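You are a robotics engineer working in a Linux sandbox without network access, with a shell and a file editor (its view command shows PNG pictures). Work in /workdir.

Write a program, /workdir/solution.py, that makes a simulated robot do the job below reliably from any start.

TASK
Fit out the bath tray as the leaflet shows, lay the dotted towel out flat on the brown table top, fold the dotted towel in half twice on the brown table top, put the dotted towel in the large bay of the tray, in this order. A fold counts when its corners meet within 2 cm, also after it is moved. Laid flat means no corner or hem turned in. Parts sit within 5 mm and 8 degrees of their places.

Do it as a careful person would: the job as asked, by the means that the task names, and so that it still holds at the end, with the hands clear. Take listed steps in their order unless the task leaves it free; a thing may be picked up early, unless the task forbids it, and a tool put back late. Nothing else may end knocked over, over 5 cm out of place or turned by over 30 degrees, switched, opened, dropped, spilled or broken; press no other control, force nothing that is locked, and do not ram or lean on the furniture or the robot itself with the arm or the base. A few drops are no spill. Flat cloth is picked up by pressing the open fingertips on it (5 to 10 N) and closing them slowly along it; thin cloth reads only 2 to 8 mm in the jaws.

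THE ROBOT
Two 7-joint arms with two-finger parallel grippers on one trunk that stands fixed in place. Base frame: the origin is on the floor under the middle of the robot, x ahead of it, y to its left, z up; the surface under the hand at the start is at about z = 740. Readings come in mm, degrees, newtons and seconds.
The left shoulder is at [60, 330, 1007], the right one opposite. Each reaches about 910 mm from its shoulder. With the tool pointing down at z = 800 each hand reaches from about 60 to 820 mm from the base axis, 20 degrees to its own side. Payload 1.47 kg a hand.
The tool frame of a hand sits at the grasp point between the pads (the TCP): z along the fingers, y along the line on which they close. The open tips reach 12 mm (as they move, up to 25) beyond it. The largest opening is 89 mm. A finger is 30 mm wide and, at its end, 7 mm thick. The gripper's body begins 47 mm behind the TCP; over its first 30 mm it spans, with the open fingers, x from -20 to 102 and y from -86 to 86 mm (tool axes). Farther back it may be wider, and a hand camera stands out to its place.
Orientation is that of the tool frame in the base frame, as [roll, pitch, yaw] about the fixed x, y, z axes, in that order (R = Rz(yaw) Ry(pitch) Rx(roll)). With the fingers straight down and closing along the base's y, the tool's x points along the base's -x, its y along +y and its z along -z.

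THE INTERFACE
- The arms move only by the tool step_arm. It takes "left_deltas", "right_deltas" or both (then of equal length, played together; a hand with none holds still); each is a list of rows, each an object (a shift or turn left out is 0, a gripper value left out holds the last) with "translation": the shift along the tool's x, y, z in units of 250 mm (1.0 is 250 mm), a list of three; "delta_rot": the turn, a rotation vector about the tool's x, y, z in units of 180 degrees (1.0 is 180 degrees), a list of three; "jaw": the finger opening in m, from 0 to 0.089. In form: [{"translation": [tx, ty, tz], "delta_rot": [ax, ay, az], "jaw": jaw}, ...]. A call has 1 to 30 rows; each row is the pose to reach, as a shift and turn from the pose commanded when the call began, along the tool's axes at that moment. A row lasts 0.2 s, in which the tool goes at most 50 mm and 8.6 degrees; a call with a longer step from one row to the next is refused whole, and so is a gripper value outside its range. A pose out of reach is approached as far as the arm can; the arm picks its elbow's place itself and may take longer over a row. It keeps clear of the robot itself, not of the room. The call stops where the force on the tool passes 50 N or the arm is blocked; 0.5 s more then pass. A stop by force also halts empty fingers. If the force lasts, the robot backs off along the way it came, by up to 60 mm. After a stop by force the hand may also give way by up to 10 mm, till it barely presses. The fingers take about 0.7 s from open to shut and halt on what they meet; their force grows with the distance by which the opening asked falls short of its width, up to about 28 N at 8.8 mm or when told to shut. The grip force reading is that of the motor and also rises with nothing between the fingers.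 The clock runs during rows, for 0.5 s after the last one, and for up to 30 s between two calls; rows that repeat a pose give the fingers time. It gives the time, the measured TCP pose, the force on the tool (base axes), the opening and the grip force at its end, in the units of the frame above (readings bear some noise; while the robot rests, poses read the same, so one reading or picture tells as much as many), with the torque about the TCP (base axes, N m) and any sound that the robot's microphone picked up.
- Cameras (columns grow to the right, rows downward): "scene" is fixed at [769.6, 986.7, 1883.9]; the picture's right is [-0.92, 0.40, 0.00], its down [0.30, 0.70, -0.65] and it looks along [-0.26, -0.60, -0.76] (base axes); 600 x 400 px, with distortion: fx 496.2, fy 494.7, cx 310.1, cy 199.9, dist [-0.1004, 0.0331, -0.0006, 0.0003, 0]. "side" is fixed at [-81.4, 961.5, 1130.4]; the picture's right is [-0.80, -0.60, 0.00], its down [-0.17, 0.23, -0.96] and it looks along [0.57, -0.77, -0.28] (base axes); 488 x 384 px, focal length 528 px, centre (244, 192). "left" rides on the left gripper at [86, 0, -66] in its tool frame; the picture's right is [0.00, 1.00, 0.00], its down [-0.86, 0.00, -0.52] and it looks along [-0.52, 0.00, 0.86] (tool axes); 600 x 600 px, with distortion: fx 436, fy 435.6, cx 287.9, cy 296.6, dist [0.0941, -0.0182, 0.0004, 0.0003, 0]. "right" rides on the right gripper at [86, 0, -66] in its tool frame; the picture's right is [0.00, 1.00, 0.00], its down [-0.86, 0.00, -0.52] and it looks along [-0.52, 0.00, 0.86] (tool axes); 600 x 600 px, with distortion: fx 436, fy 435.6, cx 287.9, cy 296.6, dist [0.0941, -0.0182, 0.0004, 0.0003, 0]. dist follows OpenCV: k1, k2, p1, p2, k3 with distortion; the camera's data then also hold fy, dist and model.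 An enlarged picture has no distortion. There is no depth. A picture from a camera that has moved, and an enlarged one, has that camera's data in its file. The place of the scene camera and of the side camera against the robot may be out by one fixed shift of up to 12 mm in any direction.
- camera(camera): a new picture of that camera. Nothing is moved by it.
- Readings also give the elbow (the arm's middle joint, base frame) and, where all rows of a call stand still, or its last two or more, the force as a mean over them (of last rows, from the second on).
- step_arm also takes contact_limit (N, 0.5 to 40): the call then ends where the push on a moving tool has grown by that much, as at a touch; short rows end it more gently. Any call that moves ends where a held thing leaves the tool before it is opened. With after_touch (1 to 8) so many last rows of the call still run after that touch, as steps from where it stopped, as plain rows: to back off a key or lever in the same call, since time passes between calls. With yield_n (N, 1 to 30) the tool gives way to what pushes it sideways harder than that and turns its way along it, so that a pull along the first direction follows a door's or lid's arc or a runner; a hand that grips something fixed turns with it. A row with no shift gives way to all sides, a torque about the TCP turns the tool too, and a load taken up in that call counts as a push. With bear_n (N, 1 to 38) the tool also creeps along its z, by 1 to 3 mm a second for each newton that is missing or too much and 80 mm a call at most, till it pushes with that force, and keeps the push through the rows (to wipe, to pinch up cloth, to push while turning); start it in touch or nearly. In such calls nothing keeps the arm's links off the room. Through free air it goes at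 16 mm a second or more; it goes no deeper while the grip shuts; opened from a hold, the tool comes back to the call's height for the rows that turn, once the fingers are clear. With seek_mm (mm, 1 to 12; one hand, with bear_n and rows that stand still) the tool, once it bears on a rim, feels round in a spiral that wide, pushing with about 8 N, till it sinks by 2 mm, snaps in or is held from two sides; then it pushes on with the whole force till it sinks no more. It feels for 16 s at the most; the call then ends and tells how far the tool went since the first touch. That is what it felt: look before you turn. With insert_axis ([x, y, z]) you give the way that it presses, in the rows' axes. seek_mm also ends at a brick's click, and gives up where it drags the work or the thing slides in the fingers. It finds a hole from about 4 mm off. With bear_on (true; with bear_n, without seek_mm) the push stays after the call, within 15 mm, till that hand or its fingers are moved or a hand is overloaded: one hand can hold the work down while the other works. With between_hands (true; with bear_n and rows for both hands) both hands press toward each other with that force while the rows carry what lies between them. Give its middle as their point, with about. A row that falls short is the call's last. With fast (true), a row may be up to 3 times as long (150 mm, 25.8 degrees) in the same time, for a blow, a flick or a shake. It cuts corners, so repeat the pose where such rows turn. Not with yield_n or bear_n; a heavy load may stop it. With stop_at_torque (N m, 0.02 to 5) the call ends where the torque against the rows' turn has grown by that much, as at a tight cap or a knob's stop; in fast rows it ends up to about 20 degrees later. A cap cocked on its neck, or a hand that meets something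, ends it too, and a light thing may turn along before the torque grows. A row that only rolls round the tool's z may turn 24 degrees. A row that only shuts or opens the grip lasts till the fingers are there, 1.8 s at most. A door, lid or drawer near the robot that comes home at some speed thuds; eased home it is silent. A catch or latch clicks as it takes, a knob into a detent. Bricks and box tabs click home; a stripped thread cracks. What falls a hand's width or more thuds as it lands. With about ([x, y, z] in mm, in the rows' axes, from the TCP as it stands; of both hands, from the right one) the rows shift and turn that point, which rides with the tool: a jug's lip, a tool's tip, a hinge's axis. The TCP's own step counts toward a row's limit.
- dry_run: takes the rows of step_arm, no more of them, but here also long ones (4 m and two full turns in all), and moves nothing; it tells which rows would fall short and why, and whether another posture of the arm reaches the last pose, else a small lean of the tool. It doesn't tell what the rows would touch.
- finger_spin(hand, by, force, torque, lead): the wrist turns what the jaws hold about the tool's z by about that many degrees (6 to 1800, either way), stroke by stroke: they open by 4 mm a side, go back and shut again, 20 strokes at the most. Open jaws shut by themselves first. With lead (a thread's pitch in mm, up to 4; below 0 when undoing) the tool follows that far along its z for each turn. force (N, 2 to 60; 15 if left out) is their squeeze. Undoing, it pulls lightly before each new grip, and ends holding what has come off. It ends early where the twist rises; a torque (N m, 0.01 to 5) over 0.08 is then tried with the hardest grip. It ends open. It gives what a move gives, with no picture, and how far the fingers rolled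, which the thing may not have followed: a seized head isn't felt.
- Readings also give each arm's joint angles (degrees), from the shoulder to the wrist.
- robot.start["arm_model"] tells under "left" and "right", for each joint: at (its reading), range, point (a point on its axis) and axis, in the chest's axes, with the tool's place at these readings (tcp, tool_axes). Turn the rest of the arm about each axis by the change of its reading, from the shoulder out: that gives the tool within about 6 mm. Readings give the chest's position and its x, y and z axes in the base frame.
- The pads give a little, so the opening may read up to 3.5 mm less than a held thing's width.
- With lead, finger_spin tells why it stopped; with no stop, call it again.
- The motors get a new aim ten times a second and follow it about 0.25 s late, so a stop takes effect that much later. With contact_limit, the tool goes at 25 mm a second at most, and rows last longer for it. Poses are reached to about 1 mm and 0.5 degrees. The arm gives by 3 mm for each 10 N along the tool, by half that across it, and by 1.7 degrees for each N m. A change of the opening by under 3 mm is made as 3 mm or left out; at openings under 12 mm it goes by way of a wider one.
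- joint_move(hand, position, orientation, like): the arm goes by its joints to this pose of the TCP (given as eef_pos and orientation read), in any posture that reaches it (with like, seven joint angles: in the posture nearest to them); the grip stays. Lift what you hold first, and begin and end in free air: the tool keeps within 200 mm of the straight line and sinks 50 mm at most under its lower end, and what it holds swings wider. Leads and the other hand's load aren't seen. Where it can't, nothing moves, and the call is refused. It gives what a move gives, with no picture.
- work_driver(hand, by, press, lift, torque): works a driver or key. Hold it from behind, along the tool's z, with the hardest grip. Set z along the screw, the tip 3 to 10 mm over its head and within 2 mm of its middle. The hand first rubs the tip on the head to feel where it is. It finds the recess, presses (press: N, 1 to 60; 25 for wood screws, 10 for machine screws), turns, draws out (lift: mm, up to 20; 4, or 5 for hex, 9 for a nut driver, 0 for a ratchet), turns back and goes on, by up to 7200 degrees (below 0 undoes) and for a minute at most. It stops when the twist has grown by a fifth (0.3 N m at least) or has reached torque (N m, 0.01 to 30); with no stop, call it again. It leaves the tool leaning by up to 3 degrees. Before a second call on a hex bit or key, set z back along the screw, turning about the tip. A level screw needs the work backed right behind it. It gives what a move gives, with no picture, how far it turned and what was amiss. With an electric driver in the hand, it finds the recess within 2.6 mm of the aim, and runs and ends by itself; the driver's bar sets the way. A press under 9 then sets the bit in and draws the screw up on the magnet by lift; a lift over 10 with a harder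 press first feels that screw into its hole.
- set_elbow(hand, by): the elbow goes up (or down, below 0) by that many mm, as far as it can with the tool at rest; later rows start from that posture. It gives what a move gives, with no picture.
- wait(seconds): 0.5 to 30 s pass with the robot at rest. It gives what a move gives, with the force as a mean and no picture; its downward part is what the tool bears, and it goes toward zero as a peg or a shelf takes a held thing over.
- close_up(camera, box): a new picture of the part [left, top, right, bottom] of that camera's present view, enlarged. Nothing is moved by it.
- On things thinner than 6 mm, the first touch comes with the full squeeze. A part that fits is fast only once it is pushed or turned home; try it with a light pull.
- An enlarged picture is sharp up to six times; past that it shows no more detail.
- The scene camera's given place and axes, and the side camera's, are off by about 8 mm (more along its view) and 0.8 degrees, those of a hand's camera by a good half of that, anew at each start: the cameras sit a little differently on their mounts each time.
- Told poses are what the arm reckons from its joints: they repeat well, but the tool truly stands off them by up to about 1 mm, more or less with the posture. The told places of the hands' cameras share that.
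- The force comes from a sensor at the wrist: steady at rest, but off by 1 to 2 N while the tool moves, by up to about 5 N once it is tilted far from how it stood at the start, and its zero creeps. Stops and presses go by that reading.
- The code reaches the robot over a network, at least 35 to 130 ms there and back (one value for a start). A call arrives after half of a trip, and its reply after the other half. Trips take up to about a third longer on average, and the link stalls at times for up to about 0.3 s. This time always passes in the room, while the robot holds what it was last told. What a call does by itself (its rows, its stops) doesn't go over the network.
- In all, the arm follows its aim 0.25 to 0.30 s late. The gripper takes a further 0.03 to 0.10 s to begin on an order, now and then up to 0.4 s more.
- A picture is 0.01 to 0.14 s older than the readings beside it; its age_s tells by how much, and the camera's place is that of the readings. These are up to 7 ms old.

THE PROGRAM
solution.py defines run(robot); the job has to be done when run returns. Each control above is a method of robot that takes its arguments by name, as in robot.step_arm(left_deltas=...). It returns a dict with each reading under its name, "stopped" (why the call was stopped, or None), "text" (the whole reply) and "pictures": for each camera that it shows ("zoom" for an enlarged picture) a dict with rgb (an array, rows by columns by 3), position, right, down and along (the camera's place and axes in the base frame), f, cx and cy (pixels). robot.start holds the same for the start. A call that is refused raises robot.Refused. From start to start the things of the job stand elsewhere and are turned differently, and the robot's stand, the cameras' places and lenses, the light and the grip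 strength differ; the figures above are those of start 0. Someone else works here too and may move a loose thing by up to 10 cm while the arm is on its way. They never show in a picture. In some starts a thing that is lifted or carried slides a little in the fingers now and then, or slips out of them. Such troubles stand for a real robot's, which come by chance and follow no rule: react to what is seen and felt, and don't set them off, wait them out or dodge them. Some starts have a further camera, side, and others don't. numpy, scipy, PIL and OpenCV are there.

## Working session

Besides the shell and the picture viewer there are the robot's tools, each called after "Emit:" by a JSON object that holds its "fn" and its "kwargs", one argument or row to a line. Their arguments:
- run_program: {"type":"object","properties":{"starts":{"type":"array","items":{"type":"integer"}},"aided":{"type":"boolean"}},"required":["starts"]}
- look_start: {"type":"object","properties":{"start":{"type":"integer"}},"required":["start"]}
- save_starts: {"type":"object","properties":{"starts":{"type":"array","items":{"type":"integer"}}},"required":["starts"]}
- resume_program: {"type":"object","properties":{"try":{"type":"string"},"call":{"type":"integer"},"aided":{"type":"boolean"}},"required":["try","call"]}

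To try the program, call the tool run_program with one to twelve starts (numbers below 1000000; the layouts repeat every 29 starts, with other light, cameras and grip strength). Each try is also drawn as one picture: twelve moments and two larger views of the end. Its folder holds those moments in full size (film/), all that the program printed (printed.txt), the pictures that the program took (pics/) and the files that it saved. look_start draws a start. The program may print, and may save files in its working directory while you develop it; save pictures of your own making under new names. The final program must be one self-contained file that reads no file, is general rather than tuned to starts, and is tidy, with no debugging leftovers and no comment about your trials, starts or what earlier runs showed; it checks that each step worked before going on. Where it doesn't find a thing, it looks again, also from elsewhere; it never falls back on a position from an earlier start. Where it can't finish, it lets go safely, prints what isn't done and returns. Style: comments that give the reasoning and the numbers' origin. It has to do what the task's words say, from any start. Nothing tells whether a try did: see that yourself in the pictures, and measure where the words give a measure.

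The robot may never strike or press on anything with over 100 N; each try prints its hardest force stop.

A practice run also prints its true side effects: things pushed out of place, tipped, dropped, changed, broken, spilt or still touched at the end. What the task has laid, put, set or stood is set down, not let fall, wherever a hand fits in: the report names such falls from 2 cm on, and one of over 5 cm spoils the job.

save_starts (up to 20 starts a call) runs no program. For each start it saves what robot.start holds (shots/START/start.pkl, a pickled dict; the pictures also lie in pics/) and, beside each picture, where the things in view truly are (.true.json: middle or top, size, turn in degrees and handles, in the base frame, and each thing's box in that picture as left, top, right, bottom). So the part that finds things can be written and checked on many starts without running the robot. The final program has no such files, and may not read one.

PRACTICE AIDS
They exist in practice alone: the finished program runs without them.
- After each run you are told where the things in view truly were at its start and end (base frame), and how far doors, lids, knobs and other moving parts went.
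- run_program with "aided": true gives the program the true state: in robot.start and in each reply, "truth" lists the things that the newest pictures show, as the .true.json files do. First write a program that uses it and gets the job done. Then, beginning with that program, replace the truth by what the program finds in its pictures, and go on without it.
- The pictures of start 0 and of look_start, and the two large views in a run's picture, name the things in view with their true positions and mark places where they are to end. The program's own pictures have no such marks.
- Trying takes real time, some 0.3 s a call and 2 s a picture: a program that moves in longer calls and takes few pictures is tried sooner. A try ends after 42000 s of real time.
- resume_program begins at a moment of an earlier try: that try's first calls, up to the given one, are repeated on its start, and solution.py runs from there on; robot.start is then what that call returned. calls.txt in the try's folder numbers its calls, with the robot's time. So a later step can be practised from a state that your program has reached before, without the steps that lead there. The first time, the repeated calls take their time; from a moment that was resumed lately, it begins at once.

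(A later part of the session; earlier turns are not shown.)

```bash
cd /workdir; cat src/i_fold.py; cat src/z_run.py
```

```text
# ---------------------------------------------------------------------------------------------
# Spreading, folding and stowing the towel
# ---------------------------------------------------------------------------------------------

# The ways of the folds. A row tells how far the jaws are from their last place and how high, at
# what angle the side hem then leaves them, and the share of the hand's lean toward the cloth.
# Any pull rolls the crease on for good, so the last rows follow the end of a sagging chain.
#
# In the first fold the towel is hung up and draped over the table's edge, its lower half is
# drawn out flat, and the hands come back over it.
DRAPE = np.array([(-60, 60, 30, 0.5), (-87, 190, 65, 0), (-97, 335, 90, 0), (-77, 255, 90, 0),
                  (103, 165, 110, 0), (208, 145, 115, 0), (150, 122, 95, 0), (95, 103, 75, 0),
                  (48, 75, 55, 0.3), (17, 38, 30, 0.7), (2, 9, 0, 1)])
# In the second, the strip is first turned square again; lifting its end then draws the other in.
ARC = np.array([(-182, 18, 10, 0.9), (-182, 140, 45, 0), (-182, 265, 80, 0), (-172, 175, 90, 0),
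                (-132, 148, 100, 0.3), (-70, 108, 115, 0), (-24, 48, 135, 0), (-9, 25, 160, -0.7),
                (-1, 9, 180, -1)])
INSET = 20              # from the table's edge to the hems that a fold lays down
LEAD = np.array([-4, 0, 0])     # stowing shifts the upper layers by 10; half is allowed for
TRAIL_ANGLES = (90, 100, 130, 165, 180)
HANDS = ('right', 'left')       # in the order of a frame's corners
INWARDS = toward([45, -45, 135, 225])

# Where the hands take a corner for the folds. Leaning along its own forearm would flip the right
# wrist over, and leaning straight back would bring the left one up against its shoulder.
NEAR_GRIPS = Tip(20 * LEFTWARD, AHEAD), Tip(-10 * LEFTWARD, INWARDS[1])
SIDE_GRIP = Tip(3 * AHEAD, LEFTWARD)


def trail(end, forward, drop, drag):
    """Points for the fingertips that lay down cloth which hangs `drop` below them.

    Its lower end lands while the hand is already moving on, so it trails and is not tucked under.
    """
    marks = ((drop + drag + 25, drop + 35), (0.8 * drop + 0.9 * drag, 0.8 * drop),
             (0.42 * drop + 0.6 * drag, 0.38 * drop), (30 + 0.2 * drag, 27), (0, 7))
    return [at_height(end - back * forward, TABLE + height) for back, height in marks]


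def corner_way(hand, heading, points, edges, pitches=0):
    """Poses through these points, from this heading on, with the tool's x along the edges.

    The fingers point as far down as they then can, but for their pitch toward the tool's y.
    """
    way = []
    for point, edge, (cos, sin) in zip(points, edges, toward(np.zeros(len(points)) + pitches)):
        down = unit(edge * edge[2] - UP)
        along = cos * down + sin * np.cross(down, edge)
        pose = pose_from(point, np.array([edge, np.cross(along, edge), along]).T, heading)
        heading = pose[3]
        way.append(tip_pose(hand, point, heading, pose[4:]))
    return way


def pad_edges(across, forward, angles, tilt=0.7):
    """How the pads' lower edge has to run for a held corner to stay smooth: at 45 to both hems.

    One hem goes `across` to the other hand; the other leaves at these angles from `forward`,
    downward at 90 and backward at 180. A shorter `forward` or a lesser tilt spares the wrist.
    """
    return unit([[*across - cos * forward, tilt * sin] for cos, sin in toward(angles)])


def held_way(grasp, across, forward, points, angles, leans):
    """Poses that carry a corner or the middle of a hem, leaning toward the cloth as it lay."""
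    slant = abs(grasp.tip.inward @ across) > 0.5
    edges = pad_edges(across, slant * forward, angles, slant * 0.7)
    edges *= np.sign(tool_axes(grasp.pose)[:2, 0] @ across)
    return corner_way(grasp.hand, grasp.pose[3], points, edges, -grasp.facing * leans)


def crease_pinch(corner):
    """At the strip's right end, just short of its crease, which stands up as a loop."""
    return Pinch('left', Tip(corner + (SHORT / 2 - 22) * AHEAD, LEFTWARD), 1, 2)


def top_nip(cloth, corner):
    """With both fingers on the cloth, a pinch takes the top layer alone."""
    return Tip(cloth.top_corner(corner) + 16 * corner.inward, corner.inward, free=0)


def by_hands(frame, wanted):
    """These corners of the frame, the near and then the far ones, each by the hand on its side."""
    for pair in sorted({k // 2 for k in wanted}):
        yield {HANDS[k % 2]: frame[k] for k in wanted if k // 2 == pair}


class Folder(ClothHands):
    """Each step looks first, does one thing, and gives the step that is to follow.

    The towel is laid out beside the tray with its long hems across. Both folds bring corners
    together at the table's near edge, where the hands can take them by their faces.
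    """

    def __init__(self, cell):
        super().__init__(cell)
        self.shunned = []       # places where pinching has led nowhere
        self.kept = []          # pinches that were kept from one laying down to the next
        self.touch_ups = []     # what has been tried since the towel was last laid or folded
        self.retry = None       # the step to go on with after a trouble
        self.refolds = 4        # how often a fold may still be undone for being askew
        self.by_hems = False    # whether the folded towel is taken by its hems, not by its crease
        self.corner = self.find_room()

    def tray_side(self):
        return self.cell.things[TRAY].skin[:, 1].max()

    def find_room(self):
        """Where the flat towel's far right corner had best be, for the hands to do both folds."""
        edge, points = self.cell.table_edge, self.cell.obstacles()
        tree = cKDTree(points[points[:, 2] < TABLE + 30, :2])

        def ease(y):
            right, left = map(Tip, grid([edge + INSET], (y, y + LONG)), INWARDS)
            grasps = [('right', right, NEAR_GRIPS[0], -1), ('left', left, NEAR_GRIPS[1], -1),
                      ('right', right, SIDE_GRIP, -1, 2)]
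            strain = crease_pinch(np.array([edge - 30, y])).strain
            return sum(self.grasp_for(*each).lean for each in grasps) - 3 * strain - y / 15

        def room(corner):
            towel = corner + grid(np.linspace(-SHORT, 0, 30), np.linspace(0, LONG, 30))
            return min(corner[0] - SHORT - edge, tree.query(towel)[0].min() / 2 - 10, INSET + 5)

        # It may come to lie 20 farther right than meant; the table ends 800 left of the tray.
        ys = self.tray_side() + np.arange(60, 360, 20)
        y = ys[1 + np.argmax(np.convolve([ease(y) for y in ys], (1, 1), 'valid'))]
        return max(grid(edge + SHORT + np.arange(0, 40, 3), [y]), key=room)

    # Spreading ---------------------------------------------------------------------------------

    def promise(self, pinch):
        tried = sum(norm(place - pinch.tip.place) < 55 for place in self.shunned)
        return pinch.tip.score - 0.4 * tried

    def merit(self, pair):
        """How much two pinches promise: most do two true corners with a long hem between them."""
        left, right = (self.cell.pose(pinch.hand) if pinch.hand in self.holds else pinch.pose
                       for pinch in pair)
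        line = (left - right)[:2]
        swing = wrap(angle_of(line) - 90)
        if norm(line) < 170 or abs(swing) > 120:
            return -np.inf
        merit = min(norm(line), 300) / 600 - abs(swing) / 900 - 0.8 * (norm(line) > LONG + 10)
        for pinch in pair:
            if pinch.hand not in self.holds:
                tip, to_other = pinch.tip, -SIDE[pinch.hand] * unit(line)
                merit += self.promise(pinch)
                if tip.hems is not None:
                    merit += (tip.hems @ to_other > 0.85) @ [0.5, -0.3]
                # Turning to the hang should not wind the cloth round.
                twist = wrap(angle_of(tip.inward) - angle_of(to_other))
                merit -= abs(pinch.pose[3] - 180 * SIDE[pinch.hand] - swing - twist) / 600
        return merit

    def choose(self, tips):
        """Pinches for the empty hands; a single one if no two hands can take it at once."""
        options = {}
        for hand in SIDE:
            pinches = (Pinch(hand, tip, facing) for tip in tips for facing in (1, -1))
            options[hand] = ([self.holds[hand]] if hand in self.holds
                             else list(filter(self.can_pinch, pinches)))
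        best = max(itertools.product(*options.values()), key=self.merit, default=None)
        if best and self.merit(best) > -1:
            # The near one first: it can then lean out from under the other's forearm.
            return sorted((pinch for pinch in best if pinch.hand not in self.holds),
                          key=lambda pinch: pinch.pose[0])
        singles = options['left'] + options['right']
        if self.holds or not singles:
            raise Trouble('the towel offers no place to take it by')
        return [max(singles, key=self.promise)]

    def stretch(self):
        """Hang the towel between the hands and part them till it is taut; gives the span."""
        cell = self.cell
        poses = {hand: cell.pose(hand) for hand in SIDE}
        left, right = (fingertips(pose) for pose in poses.values())
        apart, swing = norm((left - right)[:2]), wrap(angle_of(left - right) - 90)
        span = min(apart - 10, 330)
        start, top = (left + right) / 2, at_height(self.corner + [-260, LONG / 2], TABLE + 330)
        ways = {hand: [] for hand in SIDE}
        for share, rise in ((0, 0.25), (0.25, 0.65), (0.5, 0.9), (0.75, 1), (1, 1)):
            middle = start + (top - start) * [share, share, rise]
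            half = toward(90 + (1 - share) * swing) * (apart + rise * (span - apart)) / 2
            for hand, pose in poses.items():
                heading = pose[3] + share * (180 * SIDE[hand] - pose[3])
                ways[hand].append(tip_pose(hand, middle + [*SIDE[hand] * half, 0], heading))
        self.carry(kept_apart(ways), 45)
        cell.glide({hand: shifted(way[-1], [0, SIDE[hand] * (440 - span) / 2, 0])
                    for hand, way in ways.items()}, step=5, contact_limit=2.5)
        return norm(fingertips(cell.pose('left')) - fingertips(cell.pose('right')))

    def lay(self, span, drop, drag, facings=None):
        """Go from the hang down and ahead to where the far hem is to lie."""
        def ways(hand, shift):
            side = SIDE[hand]
            end = self.corner + shift + [-0.7 * BITE, 0.7 * BITE + span * (side > 0)]
            # Dragging draws the near hem out; the hands keep 180 from the robot's middle.
            points = trail(end, AHEAD, drop, min(drag, end[0] - drop - 205))
            for swing, lean in itertools.product((1, 0.6), (0, 12, 24)):    # away from the leaflet
                edges = np.eye(3)[[0] * len(points)]
                if facings:
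                    edges = facings[hand] * pad_edges(-side * LEFTWARD, swing * AHEAD, TRAIL_ANGLES)
                way = corner_way(hand, 180 * side, points, edges)
                way[2:] = [tip_pose(hand, point, pose[3], pose[4:] + lean * AHEAD)
                           for point, pose in zip(points[2:], way[2:])]
                if self.is_clear(hand, way, 14):
                    yield way

        shifts = ([0, 0], [-8, 10], [10, -10], [-16, 25], [30, 0], [-30, 45], [-45, 70])
        plans = ({hand: next(ways(hand, shift), None) for hand in SIDE} for shift in shifts)
        self.carry(self.first_clear(plan for plan in plans if all(plan.values())), 35)

    def lay_open(self, span):
        """Lay it by a diagonal or a short hem, so that its other two corners lie open.

        By a diagonal, the half that hung toward the robot ends on top. The hand whose long hem
        runs along that half keeps its hold, and the other is to take that hem's far end.
        """
        keeper, drop = 'right', LONG - 25
        if span > LONG - 50:
            keeper, drop = min(HANDS, key=lambda hand: self.holds[hand].long_side), 245
        self.lay(span - 10, drop, min(self.corner[0] - self.cell.table_edge - drop - 50, 30))
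        pinch, freed = self.holds[keeper], [OTHER[keeper]]
        if pinch.tip.hems is None and span < 430 or self.kept.count(pinch) == 2:
            freed.append(keeper)
        self.kept.append(pinch)
        self.shunned = [self.cell.place(freed[0])[:2]]
        for hand in freed:
            self.let_go(hand, SIDE[hand] * LEFTWARD)

    def draw_out(self, hand):
        """Lift the towel with one hand, and lay it down at its full length along the table."""
        cell = self.cell
        if self.holds.pop(OTHER[hand], None):
            cell.grip(OPEN, OTHER[hand])
        cell.park(OTHER[hand])
        pose, outward = cell.pose(hand), SIDE[hand] * LEFTWARD
        roll = np.clip(wrist_roll(hand, pose), -150, 150)

        def with_roll(point):
            heading = angle_of(point - shoulder(hand)) + SIDE[hand] * (180 + roll)
            return tip_pose(hand, point, heading)

        end = np.array([self.corner[0] - 190, self.tray_side() + 330]) + 235 * outward
        ways = self.first_clear({hand: list(map(with_roll, trail(end, outward, 390, drag)))}
                                for drag in (20, -50, -110))
        cell.travel(hand, with_roll(at_height(fingertips(pose), TABLE + 430)))
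        self.carry(ways, 45)
        self.centre = end - 210 * outward
        self.let_go(hand, outward)

    def put_down(self):
        """Leave the towel to the hand that more surely has a corner."""
        self.draw_out(max(self.holds, key=lambda hand: self.holds[hand].tip.score))

    def pick_up(self):
        """The heap's two points that lie farthest apart are the ends of a diagonal."""
        pairs = itertools.combinations(self.overview().tips(), 2)
        ends = max(pairs, key=lambda pair: norm(pair[0].place - pair[1].place)
                   + 100 * sum(min(tip.score, 0.3) for tip in pair))
        pinches = self.choose(ends)
        if len(pinches) == 2:
            self.take(*pinches)
            return self.shake_out()
        if len(self.touch_ups) == 2:
            return self.spread
        # Its far end is too close to the leaflet, and is swung round the near one by 30 degrees.
        self.touch_ups.append('swing')
        far = max(ends, key=lambda tip: tip.place[0])
        self.slide({'right': far}, {'right': [(-45, 130)]}, TABLE + 4 * LAYER, 45)
        return self.pick_up

    def spread(self, corners=()):
        """Take the towel by two points, or by these near corners, and lay it down anew."""
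        tips = [Tip(corner.bite(max(corner.missing - 3, 0)), corner.inward) for corner in corners]
        grasps = self.near_grasps(tips) if tips else ()
        if grasps and all(grasp.lean for grasp in grasps):
            self.take_by_faces(tips, grasps)
        else:
            pinches = self.choose(tips or self.overview().tips())
            self.shunned += [pinch.tip.place for pinch in pinches]
            self.take(*pinches)
< truncated lines 285-339 >
... and so seems short; the far side tells where it ends."""
        for near, far in zip(frame[:2], frame[2:]):
            if near.place[0] < self.cell.table_edge - 8:
                near.place[0] = min(near.place[0], far.place[0] - depth + 3)
                near.missing -= 6
        return frame

    def may_refold(self):
        self.refolds -= 1
        return self.refolds >= 0

    def gap(self, cloth, corner, excess):
        """About how far apart the layers' corners are; over the table's edge there is no telling.

        A short top layer shows as such; a long one adds half of its excess to the folded towel.
        """
        gap = max(norm(cloth.top_corner(corner) - corner.place) + 3, corner.missing + 4, 2 * excess)
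        return gap * (corner.place[0] > self.cell.table_edge)

    def near_grasps(self, corners):
        """For the flat towel's near corners; sliding them out also squares them with the edge."""
        right, left = (corner.place for corner in corners)
        middle, grasps = max((right + left)[1] / 2, self.corner[1] + LONG / 2 - 20), []
        for hand, corner, inward, grip in zip(HANDS, corners, INWARDS, NEAR_GRIPS):
            place = np.array([corner.place[0], middle + SIDE[hand] * norm(left - right) / 2])
            scoop = self.grasp_for(hand, Tip(place, inward), grip, -1)
            near = scoop.lean and norm(scoop.corner.place - corner.place) < 130
            grasps.append(scoop if near else self.fitting(hand, corner, -1, 1))
        return grasps

    def clear_way(self, hand, ways):
        return self.first_clear({hand: way} for way in ways)[hand]

    def stray(self, hand, mate):
        """Look how far from its expected place the corner below this hand has come to lie."""
        return np.array([*Cloth(self.cell.look(hand), mate.place, 130).stray(mate), 0])

    def fold(self, corners):
        """Take the near corners, turn the far half under, and lay them on that half's corners."""
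        places = grid([self.cell.table_edge + INSET], self.corner[1] + np.array([1, LONG - 1]))
        mates = dict(zip(HANDS, map(Tip, places, INWARDS)))
        ahead, height, angles, shares = DRAPE.T

        def ways(grasp):
            # The rows are for jaws 16 from the hem; a deeper bite shrinks them about the crease.
            x, y = mates[grasp.hand].place + [SHORT / 2, grasp.jaws[1]]
            scale = (SHORT / 2 - grasp.jaws[0]) / (SHORT / 2 - 16)
            x = x + scale * (ahead + 16 - SHORT / 2)
            # The hands keep 185 from the robot's middle, and if need be lean off the leaflet.
            points = np.c_[np.maximum(x, 185), y + 0 * x, TABLE + LAYER + scale * height]
            for away, lean in itertools.product((0, 15, 30), (45, 30, 15, 0)):
                leans = np.maximum(lean * shares, away * (ahead > 100))
                yield held_way(grasp, -SIDE[grasp.hand] * LEFTWARD, AHEAD, points,
                               np.minimum(angles, 115 - away), leans)

        self.take_by_faces(corners, self.near_grasps(corners))
        way = {hand: self.clear_way(hand, ways(self.holds[hand])) for hand in HANDS}
        self.carry({hand: poses[:-3] for hand, poses in way.items()})
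        self.centre = places.mean(0) + SHORT / 4 * AHEAD
        strays = {hand: self.stray(hand, mate) for hand, mate in mates.items()}
        self.carry({hand: [shifted(pose, strays[hand]) for pose in poses[-3:]]
                    for hand, poses in way.items()}, 20)
        self.retry, self.touch_ups = self.fold_again, []
        self.withdraw({hand: -grasp.tip.inward for hand, grasp in self.holds.items()})
        return self.fold_again

    def fold_again(self):
        """Fold the strip's right end over: its corners in one hand, its crease in the other."""
        cell, top = self.cell, TABLE + 2 * LAYER
        cloth = self.overview(440, top)
        frame = self.unrolled(cloth.frame(), SHORT / 2)
        if misfit(frame, SHORT / 2, LONG) > 30:
            return self.unfold
        gaps = [self.gap(cloth, frame[k], sides(frame)[k] - SHORT / 2) for k in (0, 1)]
        curled = [k for k in (0, 1) if gaps[k] > 13 and self.touch_ups.count(k) < 1 + (gaps[k] > 19)]
        if curled:
            self.touch_ups += curled
            self.iron(next(by_hands(frame, curled)), top)
            return self.fold_again
        if max(gaps) > 19 and self.may_refold():
            return self.unfold
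        corner = Tip(frame[0].place, INWARDS[0])
        grasp = self.grasp_for('right', corner, SIDE_GRIP, -1, 2)
        self.take_by_faces([corner], [grasp], top)
        if cell.opening('right') < 2.15 and self.may_refold():      # two layers read 2.3 to 3
            self.take(*self.choose([top_nip(cloth, frame[1])]))
            return self.shake_out()
        self.take(crease_pinch(self.holds['right'].tip.place - SIDE_GRIP.place))
        right, left = (self.holds[hand] for hand in HANDS)
        # The other end is drawn in as far as the tray allows, for the right hand has to get there.
        mate = Tip(np.array([cell.table_edge + INSET + 20, max(85, self.tray_side() + 235)]),
                   INWARDS[1])
        aside, height, angles, shares = ARC.T
        points = mate.place + SIDE_GRIP.place + np.outer(aside - right.jaws[1], LEFTWARD)
        points[:2, 1] += np.array([1, 0.5]) * (right.tip.bite(right.bite)[1] - 8 - points[0, 1])
        points = at_height(points, top + height)
        # The pinch has gathered some 8 mm of the hem between the hands, and holds it farther in.
        beside = points + np.c_[left.tip.place[0] - right.tip.place[0] - 8 + 0 * aside,
                                (left.jaws - right.jaws)[1] * toward(angles) * [1, -1]]
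        rights = self.clear_way('right', (held_way(
            right, AHEAD, LEFTWARD, points, angles, lean * shares) for lean in (45, 35, 25, 15, 0)))
        leans = np.interp(angles, (90, 135), (0, -30))
        lefts = held_way(left, AHEAD, LEFTWARD, beside, angles, leans)
        # Leaning, the right wrist would meet the left forearm; so it waits till the left is done.
        ways = self.first_clear([{'right': [*rights[:-2], shifted(rights[-3], [8, 0, 0])],
                                  'left': [*lefts[:-2], lefts[-1]]}])
        self.carry({hand: way[:-3] for hand, way in ways.items()})
        self.centre = mate.place + [SHORT / 4, -LONG / 4]
        self.by_hems = False
        stray = self.stray('right', mate) + LEAD
        self.carry({hand: [shifted(pose, stray) for pose in way[-3:]]
                    for hand, way in ways.items()}, 20)
        self.retry = self.stow
        self.withdraw({'left': LEFTWARD})
        cell.park('left')
        self.carry({'right': [shifted(pose, stray) for pose in rights[-2:]]}, 20)
        self.withdraw({'right': LEFTWARD})
        return self.stow

    def unfold(self):
        """A pinch with both fingers on the cloth takes the top layer alone; the rest falls open.

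        A strip is so taken by both ends of its upper hem, which may lay it flat at once.
        """
        cloth = self.overview(440)
        frame = cloth.frame()
        if misfit(frame, SHORT / 2, LONG) < 30:
            self.take(*self.choose([top_nip(cloth, corner) for corner in frame[:2]]))
            return self.shake_out()
        frame.sort(key=lambda corner: norm(cloth.top_corner(corner) - corner.place))
        pinches = [Pinch('right', Tip(corner.bite(depth), corner.inward, free=0), facing, 2)
                   for depth in (30, 60) for corner in frame for facing in (-1, 1)]
        self.take(next(filter(self.can_pinch, pinches), pinches[0]))
        return self.shake_out()

    # Stowing -----------------------------------------------------------------------------------

    def swivel(self, middle, angle, top):
        """Press the open fingertips on the folded towel and turn it from this angle to along x."""
        cell = self.cell
        cell.park('left')
        goal = np.maximum(middle, (cell.table_edge + 125, self.tray_side() + 155))
        start, end = (np.array([*place, top + tip_length(70), heading, 0, 0])
                      for place, heading in ((middle, angle - 90), (goal, -90)))
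        cell.travel('right', shifted(start, 70 * UP), 70)
        press = (self.touch('right', start, 70, 25) - start)[:3] - 2.5 * UP
        start, end = shifted(start, press), shifted(end, press)
        moved = shifted(start, (end - start)[:3])
        self.first_clear([{'right': [start, moved, end]}], 70)
        cell.move({'right': [start, start, moved, end, end, shifted(end, 20 * UP)]}, step=9)
        cell.move({'right': shifted(end, 100 * UP)})
        self.centre = goal

    def stow(self):
        """Turn the second fold's crease to the table's edge, take it there, and lay it in the bay.

        Held by the middle of that stiff edge the towel hangs flat, and as it is trailed in over
        the tray's near wall, its corners come last and cannot be tucked under. The hand turns
        right round on the way: with the same side up, the bends in taking and laying cancel out,
        while they would otherwise stagger the layers by 4 mm each.
        """
        cell, top = self.cell, TABLE + 4 * LAYER
        cloth = self.overview(340, top)
        frame = cloth.frame()
        crosswise = misfit(frame, SHORT / 2, LONG / 2) < 30
        if crosswise:
            if self.gap(cloth, frame[1], sides(frame)[2] - LONG / 2) > 21 and self.may_refold():
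                return self.unfold
        elif misfit(self.unrolled(frame, LONG / 2), LONG / 2, SHORT / 2) > 30:
            return self.unfold
        places = np.array([corner.place for corner in frame])
        angle = angle_of(((-1, 1, -1, 1) if crosswise else (-1, -1, 1, 1)) @ places)
        if abs(angle) > 10:
            self.swivel(places.mean(0), angle - 180 * (crosswise and self.by_hems), top)
            return self.stow
        corner = Tip(np.array([places[:2, 0].min(), places[1, 1]]), INWARDS[1])
        crease = Tip((places[0] - places[1]) * LEFTWARD / 2, toward(angle))
        cell.view_tray()
        grasp, tray = self.grasp_for('right', corner, crease, -1, 2), cell.things[TRAY]
        floor = tray.world(BAY_FLOOR)
        lift = [tip_pose('right', at_height(grasp.tip.bite(ahead), TABLE + height), grasp.pose[3],
                         share * grasp.lean * crease.inward)
                for ahead, height, share in ((55, 60, 0.5), (100, 150, 0), (150, 305, 0))]

        def way_in(lean):
            """A pause for it to hang still, then down outside of the wall and round its rim.

            A sharp bend at the jaws would stay, so a hand that cannot lean lets go higher up.
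            """
            marks = (*[(-170, 300, 0)] * 6, (-170, 200, 0), (-85, 170, 0), (-10, 115, 0.3),
                     (40, 68, 0.7), (99 - grasp.jaws[0], 46 - 0.6 * lean, 1))
            way = [tip_pose('right', floor + tray.axes @ [ahead, 0, height], wrap(tray.yaw) - 270,
                            -share * lean * tray.axes[:2, 0]) for ahead, height, share in marks]
            return {'right': [*way, backed_off(way[-1], 70)]}

        way = self.first_clear(map(way_in, (35, 25, 15, 0)), 26)['right']
        self.take_by_faces([corner], [grasp], top)
        if grasp.lean and cell.opening('right') > 8.5 and not self.by_hems:
            # The crease has bunched up, and its inner layers would slide out of the outer one.
            self.by_hems = True
            self.withdraw({'right': -AHEAD})
            self.swivel(grasp.tip.bite(LONG / 4), -90, top)
            return self.stow
        self.carry({'right': lift + way[:-1]})
        self.centre, self.retry, self.touch_ups, self.holds = floor[:2], self.inspect, [], {}
        cell.grip(26, 'right')
        cell.move({'right': way[-1]}, step=12)
        return self.inspect

    def inspect(self):
        """The folded towel has to lie whole within the bay."""
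        tray = self.cell.things[TRAY]
        floor = tray.world(BAY_FLOOR)
        top = floor[2] + 4 * LAYER
        cloth = self.overview(400, top)
        frame = cloth.frame()
        side = int(self.by_hems)    # the corners are now at the near right, or else the far left
        gap = self.gap(cloth, frame[3 * side], sides(frame)[side] - LONG / 2 - 3)
        if misfit(frame, LONG / 2, SHORT / 2) > 30 or gap > 23 and self.may_refold():
            return self.unfold
        beyond = abs(tray.local(at_height(cloth.outline, top)) - BAY_FLOOR)[:, :2] - BAY_SIZE / 2
        if beyond.max() < 4:
            return None
        self.slide({'right': Tip(self.centre - 34 * AHEAD, AHEAD)},
                   {'right': [floor[:2] - self.centre]}, top)
        return self.inspect

    def recover(self):
        """Let go of what lies on the table, lay down what still hangs, and draw back."""
        cell = self.cell
        self.holds = {hand: pinch for hand, pinch in self.holds.items() if self.has_cloth(hand)}
        with contextlib.suppress(*TROUBLES):
            for hand in SIDE:
                if cell.place(hand)[2] < TABLE + 80:
                    self.holds.pop(hand, None)
                    cell.grip(max(cell.opening(hand), 30), hand)
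                    back = backed_off(cell.pose(hand), 50)
                    cell.glide({hand: [back, lifted_to(back, TABLE + 150)]})
            if self.holds:
                self.put_down()
            for hand in SIDE:
                cell.park(hand)
        if not self.holds:
            with contextlib.suppress(Trouble):
                cell.straighten()

    def run(self):
        """Go from step to step; if one keeps leading nowhere, shake the towel out and begin anew.

        Tells if the towel is stowed. One pass takes some 15 steps, so there is room for five.
        """
        step, repeats = self.pick_up, 0
        self.recover()
        for _ in range(75):
            self.retry = step
            try:
                following = step()
            except TROUBLES as trouble:
                print(f'Trying again: {trouble}.')
                following, repeats = self.retry, repeats + 3
                self.recover()
            if following is None:
                return True
            repeats = repeats + (step != self.smooth) if following == step else 0
            if repeats >= 10:
                following, repeats = self.spread if step == self.unfold else self.unfold, 0
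            step = following
        self.recover()
        return False


def run(robot):
    cell = Cell(robot)
    for _ in range(3):
        try:
            cell.survey()
            break
        except TROUBLES as trouble:
            print(f'Trying again: {trouble}.')
    else:
        print('Not done: the table could not be surveyed, so nothing was touched.')
        return
    for shape in Fitter(cell).fit_out():
        print(f'Not done: the {shape.name} is not in its place.')
    if not Folder(cell).run():
        print('Not done: the towel does not lie folded in the large bay.')
```

```bash
cd /workdir; sed -n 280,345p src/i_fold.py; cat tools/dev.py; cat exp/r.py exp/g1.py
```

```text
            self.take_by_faces(tips, grasps)
        else:
            pinches = self.choose(tips or self.overview().tips())
            self.shunned += [pinch.tip.place for pinch in pinches]
            self.take(*pinches)
        return self.shake_out()

    def shake_out(self):
        """Hang up what the hands have, and lay it down; their span tells which points it is."""
        cell = self.cell
        self.shunned, self.touch_ups = [], []
        self.centre = self.corner + [-SHORT / 2, LONG / 2]
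        facings = {hand: pinch.long_side or np.sign(
            cell.axes(hand)[:, 0] @ (cell.place(OTHER[hand]) - cell.place(hand)))
            for hand, pinch in self.holds.items()}
        span = self.stretch() if len(self.holds) == 2 else 0
        # Between the jaws a short hem spans about 270, a long one 360 and a diagonal 440.
        if 320 < span < 400:
            self.lay(span - 1, SHORT - 0.7 * BITE, 100, facings)
            # If it does not lie flat now, one of these two was no true corner.
            self.shunned = [cell.place(hand)[:2] for hand in SIDE] * 3
            for hand, side in SIDE.items():
                self.let_go(hand, unit(AHEAD + side * LEFTWARD))
            return self.smooth
        if span > 235:
            self.lay_open(span)
        else:
            self.put_down()
        return self.spread

    def smooth(self):
        """See to the corners and pull out wrinkles; fold the towel once it lies flat."""
        cloth, done = self.overview(), self.touch_ups
        frame = self.unrolled(cloth.frame(), SHORT)
        turned_in = [k for k in range(4) if frame[k].missing > 7.5]
        slacks = [SHORT, SHORT, LONG, LONG] - sides(frame)
        if slacks.max() > 50 or cloth.area < 0.88 * LONG * SHORT:
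            return self.unfold if misfit(frame, SHORT / 2, LONG) < 30 else self.spread
        if turned_in and all(done.count(k) < 2 for k in turned_in):
            done += turned_in
            for corners in by_hands(frame, turned_in):
                self.iron(corners, depth=np.clip(40 + 2 * max(
                    corner.missing for corner in corners.values()), 55, 95))
        elif turned_in or slacks[:2].max() > 18 or cloth.area < 0.95 * LONG * SHORT:
            # What strokes don't bring out is tucked under; taken by its near hem, it turns over.
            return self.spread(frame[:2])
        elif slacks[2:].max() > 10 and done.count('tug') < 3:
            done.append('tug')
            right, left = frame[:2] if slacks[2] > slacks[3] else frame[2:]
            # 10 mm past taut and back, so that the cloth does not snap back.
            pulls = np.outer(slacks[2:].max() + [10, 3], unit(left.place - right.place)) / 2
            self.slide({'right': right, 'left': left}, {'right': -pulls, 'left': pulls})
        else:
            return self.fold(frame[:2])
        return self.smooth

    # Folding -----------------------------------------------------------------------------------

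    def unrolled(self, frame, depth):
        """An overhanging hem droops and so seems short; the far side tells where it ends."""
        for near, far in zip(frame[:2], frame[2:]):
            if near.place[0] < self.cell.table_edge - 8:
                near.place[0] = min(near.place[0], far.place[0] - depth + 3)
                near.missing -= 6
        return frame


# ---- development logging (never part of the final file)
import os as _os, sys as _sys, time as _time, pickle as _pickle, traceback as _tb
START = int(_os.getcwd().split('start')[-1].split('_')[0]) if 'start' in _os.getcwd() else 0
_log = open('log.txt', 'w', buffering=1); _D = dict(n=0, truth=None, t0=_time.time(), t=0, views=0, cell=None)
np.set_printoptions(precision=1, suppress=True, linewidth=250)
_NAMES = {'bottle stand': STAND, 'blue soap dish': DISH, 'yuzu soap': SOAP, 'small body wash bottle': GREEN, 'small conditioner bottle': PLAIN, 'small shampoo bottle': ORANGE, 'cypress bath tray': TRAY}
def _s(a):
    if isinstance(a, Thing): return f'<{a.shape.name} {_s(a.centre)} y{a.yaw:.1f} t{np.degrees(np.arccos(np.clip(a.axes[2,2],-1,1))):.1f} s{a.score:.2f}>'
    if isinstance(a, (Solid, Bottle)): return a.name
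    if isinstance(a, Tip): return f'<{"pt" if a.hems is None else "C" + "-+"[int(np.linalg.det(a.hems) > 0)]} {a.place[0]:.0f},{a.place[1]:.0f} a{angle_of(a.inward):.0f} s{a.score:.2f} f{a.free:.1f}>'
    if isinstance(a, Pinch): return f'{a.hand}:[{_s(a.tip)},{a.facing:.0f}] {a.opening:.0f}'
    if isinstance(a, Scoop): return f'{a.hand}:S[{_s(a.tip)},{a.facing:.0f}] l{a.lean} b{a.bite:.0f}'
    if isinstance(a, View): return f'view{a.number}'
    if isinstance(a, np.ndarray): return f'array{a.shape}' if a.size > 24 else _s(a.tolist())
    if isinstance(a, (list, tuple)): return '[' + ','.join(_s(x) for x in a) + ']'
    if isinstance(a, dict): return '{' + ','.join(f'{_s(k)}:{_s(v)}' for k, v in a.items()) + '}'
    if isinstance(a, (float, np.floating)): return f'{a:.1f}'
    return str(a)[:300] if not isinstance(a, str) else a
def print(*a): _log.write(f'[{_D["n"]} {_D["t"]:.0f}s {_time.time()-_D["t0"]:.0f}r] ' + ' '.join(_s(x) for x in a) + '\n')
def true(name):
    for t in _D['truth'] or ():
        if t['name'] == name or _NAMES.get(t['name']) is name: return t
def _tr(shape):
    t = true(shape)
    return f"true{_s(t['centre'])} y{t['yaw']+90} t{t['tilt']}" if t else ''
def _wrap(owner, name, after=None, quiet=False):
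    f = getattr(owner, name)
    def g(self, *a, **k):
        if not quiet: print('>', name, *a, *([k] if k else []))
        r = f(self, *a, **k)
        if after: after(self, r, *a, **k)
        return r
    setattr(owner, name, g)
def _called(self, r, control, **k):
    _D['n'] += 1; _D['t'] = r.get('time_s', _D['t']); _D['cell'] = self
    if r.get('truth'): _D['truth'] = r['truth']
    if _time.time() - _D['t0'] > globals().get('LIMIT', 900): raise RuntimeError('dev time limit')
    if control != 'camera':
        hs = [h for h in SIDE if h + '_deltas' in k or k.get('hand') == h]
        print('  .', control[:5], *[f"{h[0]}{len(k.get(h+'_deltas',[]))} {_s(self.pose(h))} F{_s(self.force(h))} w{self.opening(h)} g{self.readings[h+'_finger_force']:.0f} q{[round(v) for v in self.readings[h+'_joint angles']]}".replace(', ', ',') for h in hs])
        for h in getattr(self, 'loads', ()):
            t = true(self.loads[h].shape)
            if t: print('  . load off', (np.array(t['centre']) - self.load_at(h, self.pose(h)).centre) @ self.axes(h), 'tilt', t['tilt'])
    if r.get('stopped'): print('  . stopped:', r['stopped'][:90])
    if 'seek_mm' in k: print('  seek:', r['text'][-260:].replace(chr(10), ' '))
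def _looked(self, v, hand):
    v.number = _D['views']; _D['views'] += 1
    _os.makedirs('views', exist_ok=True)
    pic = dict(v.picture); pic['rgb'] = cv2.imencode('.png', pic['rgb'])[1]
    _pickle.dump(dict(pic=pic, hand=hand, pos=self.place(hand), rot=self.axes(hand), w=self.opening(hand), mount=v.camera.mount, tones=v.camera.table_tones, truth=_D['truth'], n=_D['n'],
                      things={k.name: (t.centre, t.axes) for k, t in self.things.items()}, loads={h: (t.shape.name, t.centre, t.axes) for h, t in self.loads.items()}), open(f'views/{v.number}.pkl', 'wb'))
    print('  look', hand, v)
def save_state(cell):
    _pickle.dump(dict(cams={h: (c.mount, c.table_tones) for h, c in cell.cameras.items()}, things={k.name: (t.centre, t.axes) for k, t in cell.things.items()}, leaflet=cell.leaflet, heap=cell.heap, edge=cell.table_edge), open('state.pkl', 'wb'))
def load_state(cell, f):
    s = _pickle.load(open(f, 'rb')); by = {k.name: k for k in _NAMES.values()}
    for h, (m, t) in s['cams'].items(): cell.cameras[h].mount, cell.cameras[h].table_tones = m, t
    cell.things = {by[n]: Thing(by[n], *v) for n, v in s['things'].items()}; cell.leaflet, cell.heap, cell.table_edge = s['leaflet'], s['heap'], s['edge']
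_wrap(Arms, 'call', _called, True); _wrap(Cell, 'look', _looked, True)
_wrap(Cell, 'recheck', lambda s, r, v, k: print('  recheck', r, s.things[k], _tr(k)), True)
_wrap(Cell, 'matches', lambda s, r, v, k, rests: print('  matches', k, r[:4], _tr(k)), True)
_wrap(Cell, 'examine', lambda s, r, k, p: print('  examined', k, s.things.get(k), _tr(k)))
_wrap(Cell, 'survey', lambda s, r: (save_state(s), print('surveyed', {h: c.mount for h, c in s.cameras.items()}, 'edge', s.table_edge, 'leaflet', s.leaflet[[0, 29], :2], *[f'\n      {_s(t)} {_tr(k)}' for k, t in s.things.items()])))
for _n in ('pick', 'set_down', 'insert', 'plan_tipping', 'recover'): _wrap(Fitter, _n)
_wrap(Fitter, 'lower', lambda s, r, *a: print('  lowered to', r), True)
_wrap(Fitter, 'fit_out', lambda s, r: (save_state(s.cell), print('FITTED')), True)
_wrap(Fitter, 'is_seated', lambda s, r, step: print('SEATED' if r else 'NOT SEATED', s.seat(*step), _tr(step[0])), True)
_confirm = confirm
def confirm(view, guess, radius, covers=(), freedom=RESTING, least=0.6):
    t = _confirm(view, guess, radius, covers, freedom, least)
    if freedom is not RESTING or least in (0.1, 0.4): print('  confirm', view, t, 'shift', t.centre - guess.centre, _tr(t.shape))
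    return t
def _tw():
    t = true('dotted towel'); return f"{_s(np.array(t['own_corners']).astype(int))} open {t['lies_open']} top {t.get('top_z')} " + str({k: v for k, v in t.items() if k not in ('name', 'centre', 'corners', 'own_corners', 'lies_open', 'top_z', 'box')} or '') if t else ''
_wrap(Folder, 'overview', lambda s, r, *a: print('TOP', r.plan.view, f'area {r.area / LONG / SHORT:.3f}', _tw(), 'frame', np.array([t.place for t in r.frame()]).round().astype(int), 'sides', sides(r.frame()).round().astype(int), 'blunt', [round(t.missing) for t in r.frame()], 'tips', r.tips()[:4]), True)
_wrap(Folder, 'close_on', lambda s, r, p: print('PINCHED', {p.hand: s.cell.opening(p.hand)}))
_wrap(Folder, 'stretch', lambda s, r: print('STRETCHED', r, {h: s.cell.opening(h) for h in s.holds}), True)
_wrap(Folder, 'find_room', lambda s, r: (save_state(s.cell), print('ROOM', r, r - [s.cell.table_edge + SHORT, s.cell.things[TRAY].centre[1] + 143])), True)
for _n in ('shake_out', 'take', 'take_by_faces', 'withdraw', 'let_go', 'recover', 'spread', 'smooth', 'iron', 'slide', 'draw_out', 'lay_open', 'fold', 'fold_again', 'unfold', 'stow', 'swivel', 'inspect'): _wrap(Folder, _n)
#HOOKS
_run = run
def run(robot):
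    _D['truth'] = robot.start.get('truth'); _D['t0'] = _time.time()
    try: _run(robot)
    except Exception: print(_tb.format_exc()); _sys.stdout.write('EXC\n')
    print('END')


# ---- resume experiment helpers
def resumed(robot, run):
    cell = Cell(robot); load_state(cell, f'/workdir/runs/{run}_start{START}/state.pkl'); f = Folder(cell); f.folds = 0
    f.centre = np.array(true('dotted towel')['centre'][:2], float); return cell, f
def peek(cell, tag):
    for cam in ('scene', 'left', 'right'):
        cell.call('camera', camera=cam)
        if true('dotted towel'): break
    print('PEEK', tag, _tw())
def tcorners(): return np.array(true('dotted towel')['own_corners'], float)
def stroke(cell, hand, place, inward, gap, start=60, end=-15, step=12):
    ps = [Pinch(hand, Tip(place, inward), fc, 36) for fc in (1, -1)]
    p = min(ps, key=lambda p: abs(p.pose[3] - cell.pose(hand)[3]) + 1000 * (1 - p.inward @ p.tip.inward)); h = p.pose[3]
    P = lambda d, z: tip_pose(hand, at_height(p.tip.bite(d), TABLE + z), h)
    cell.travel(hand, P(13, 120), 0); cell.look(hand)
    cell.move({hand: [P(start, 20), P(start, gap)]}); cell.move({hand: [P(end, gap)]}, step=step); cell.move({hand: [P(end, 30), P(13, 120)]}); cell.look(hand)
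def _hung(self):
    for h in self.holds: self.cell.look(h)
    self.cell.call('camera', camera='side' if 'side' in _pickle.load(open(f'/workdir/shots/{START}/start.pkl', 'rb'))['pictures'] else 'scene'); print('PEEK hung', _tw())
def closeups(f, places, z=5):
    for p in places: f.cell.look_at('left', at_height(p, TABLE + z), 200, 180, 15)
def calibrate_left(cell):
    keep = dict(cell.things); cell.look('left'); cell.look_from('left', *LOOKOUTS['left'][0]); shapes = [k for k in (DISH, SOAP, GREEN, ORANGE) if true(k)]
    for k in shapes: cell.things[k] = Thing(k, true(k)['centre'], turn(UP * (true(k)['yaw'] + 90)))
    cell.calibrate('left', cell.circle_over('left', cell.things[DISH].centre, 290), shapes); cell.things = keep; print('PEEK mount', str(cell.cameras['left'].mount.round(3).tolist())); save_state(cell)
def pk(cell, tag):
    for cam in ('side', 'scene'):
        try: pic = cell.call('camera', camera=cam)['pictures'][cam]
        except Trouble: continue
        t = true('dotted towel')
        if t:
            d = np.array(t['centre']) - pic['position']; u, v = (pic['f'] * (d @ pic[k]) / (d @ pic['along']) + pic[c] for k, c in (('right', 'cx'), ('down', 'cy'))); r = pic['f'] * ZOOM / norm(d); H, W = pic['rgb'].shape[:2]
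            try: z = cell.call('close_up', camera=cam, box=[int(max(u - r, 0)), int(max(v - r, 0)), int(min(u + r, W)), int(min(v + r, H))])['pictures']['zoom']['rgb']
            except Trouble: continue
            cv2.imwrite(f'z_{tag}_{cam}.png', z[..., ::-1]); return
ZOOM = 220
def old_trail(hand, end, way, drop, heading, base=TABLE, thick=8, extra=60):
    marks = [(drop + extra + 25, drop + 30), (drop * .8 + extra * .6, .8 * drop), (0.42 * drop + extra * .3, 0.38 * drop), (25, thick + 14), (0, thick)]
    return [tip_pose(hand, at_height(end - back * way, base + h), heading) for back, h in marks]
def touch(cell, hand, pose):
    cell.glide({hand: shifted(pose, -4 * UP)}, step=3.5, contact_limit=3)
    p = lifted_to(pose, cell.place(hand)[2] + 0.3 * max(cell.force(hand)[2], 0)); print('PEEK touch', p[2] - tip_length(cell.opening(hand)) - TABLE); return p
def near_heading(cell, hand, point, angle, period=180):
    hs = [in_range(hand, [*at_height(point, TABLE), angle + k, 0, 0]) for k in range(0, 360, period)]
    ok = [p for p in hs if abs(wrist_roll(hand, p)) < 155 and clearance(shifted(p, 25 * UP), 40, cell.obstacles()) > 5] or hs
    return min((p[3] for p in ok), key=lambda h: abs(h - cell.pose(hand)[3]))
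def tug(cell, pts, by):
    line = unit(pts['left'] - pts['right']); P = {}
    for h in SIDE:
        P[h] = tip_pose(h, at_height(pts[h], TABLE), near_heading(cell, h, pts[h], angle_of(line), 90)); cell.travel(h, shifted(P[h], 60 * UP), 0)
    cell.move({h: shifted(P[h], 12 * UP) for h in SIDE})
    P = {h: shifted(touch(cell, h, P[h]), -2 * UP) for h in SIDE}
    cell.move({h: [shifted(P[h], [*line * SIDE[h] * d / 2, z]) for d, z in ((0, 0), (0, 0), (by, 0), (by, 0), (by, 0), (by - 6, 0), (by - 6, 0), (by - 6, 8), (by - 6, 16))] for h in SIDE}, step=9)
    cell.move({h: shifted(cell.pose(h), 70 * UP) for h in SIDE})
def iron(cell, hand, tip, start=52, press=1.8):
    h = near_heading(cell, hand, tip.place, angle_of(tip.inward) + 90); P = tip_pose(hand, at_height(tip.bite(start), TABLE), h)
    cell.travel(hand, shifted(P, 60 * UP), 0); cell.move({hand: shifted(P, 12 * UP)}); P = shifted(touch(cell, hand, P), -press * UP)
    ops = np.r_[0, np.arange(12, 61, 12), 60]
    cell.play({hand: [shifted(P, [*-tip.inward * o / 2, tip_length(o) - tip_length(0)]) for o in ops]}, ops)
    cell.move({hand: shifted(cell.pose(hand), 110 * UP)}); cell.look(hand)
def pats(cell, spots, height):
    ways = {h: [tip_pose(h, at_height(p, height + z), cell.pose(h)[3]) for p in ps for z in (35, 8, 0, 0, 35)] for h, ps in spots.items()}
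    cell.move(ways, opening=0)
def pin_stroke(cell, hand, tip, pin, press=0.4):
    o = OTHER[hand]; P = {}
    for h, pt in ((o, pin), (hand, tip.bite(55))):
        P[h] = tip_pose(h, at_height(pt, TABLE), near_heading(cell, h, pt, angle_of(tip.inward) + 90)); cell.travel(h, shifted(P[h], 60 * UP), 0)
    cell.move({h: shifted(P[h], 12 * UP) for h in SIDE})
    P = {h: touch(cell, h, P[h]) for h in SIDE}; cell.look(hand)
    for out in (25, 40, 70):
        cell.move({o: [shifted(P[o], -3.5 * UP)], hand: [shifted(P[hand], [*-tip.inward * out, -press])]}, step=7); cell.look(hand)
    cell.move({h: shifted(cell.pose(h), 70 * UP) for h in SIDE}); cell.look(hand); peek(cell, 'stroked')


# ---- hooks for plan G
def _corners(): return np.array(true('dotted towel')['own_corners']).astype(int)
def _who(): return [f.name for f in _tb.extract_stack()]
def _peek(self, tag, hand=None):
    self.cell.look(hand or 'right'); print('PEEK', tag, _corners(), {h: fingertips(self.cell.pose(h)).round().astype(int) for h in self.holds})
    if PICS: pk(self.cell, f'{_D["n"]}{tag}')
_carry = Folder.carry
def carry(self, ways, step=30):
    long = len(list(ways.values())[0]) > 3 and {'fold', 'fold_again', 'stow'} & set(_who())
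    if long: _peek(self, 'held')
    if long and PICS > 1 and 'stow' not in _who():
        for k in range(len(ways['right'])):
            _carry(self, {h: w[k:k + 1] for h, w in ways.items()}, step); _peek(self, 'way')
        return
    _carry(self, ways, step)
    if step == 20: _peek(self, 'laid')
Folder.carry = carry
_withdraw = Folder.withdraw
def withdraw(self, outwards):
    _withdraw(self, outwards); _peek(self, 'let')
Folder.withdraw = withdraw
_stray = Cloth.stray
def stray(self, corner):
    s = _stray(self, corner); print('  stray', s, 'mate', corner.place + s, _corners()); return s
Cloth.stray = stray
_side = Cloth.onto_side
def onto_side(self, tip, nearest):
    s = _side(self, tip, nearest); print('  side', s.place, s.place - tip.place, _corners()); return s
Cloth.onto_side = onto_side
_overview = Folder.overview
def overview(self, height=520, *a):
    cloth = _overview(self, height, *a)
    if height < 500: print('  tops', [c for c in cloth.corners() if c.score > 0.7])
    return cloth
Folder.overview = overview
Folder.probe = lambda self, tag: _peek(self, tag)
PICS = 0
```

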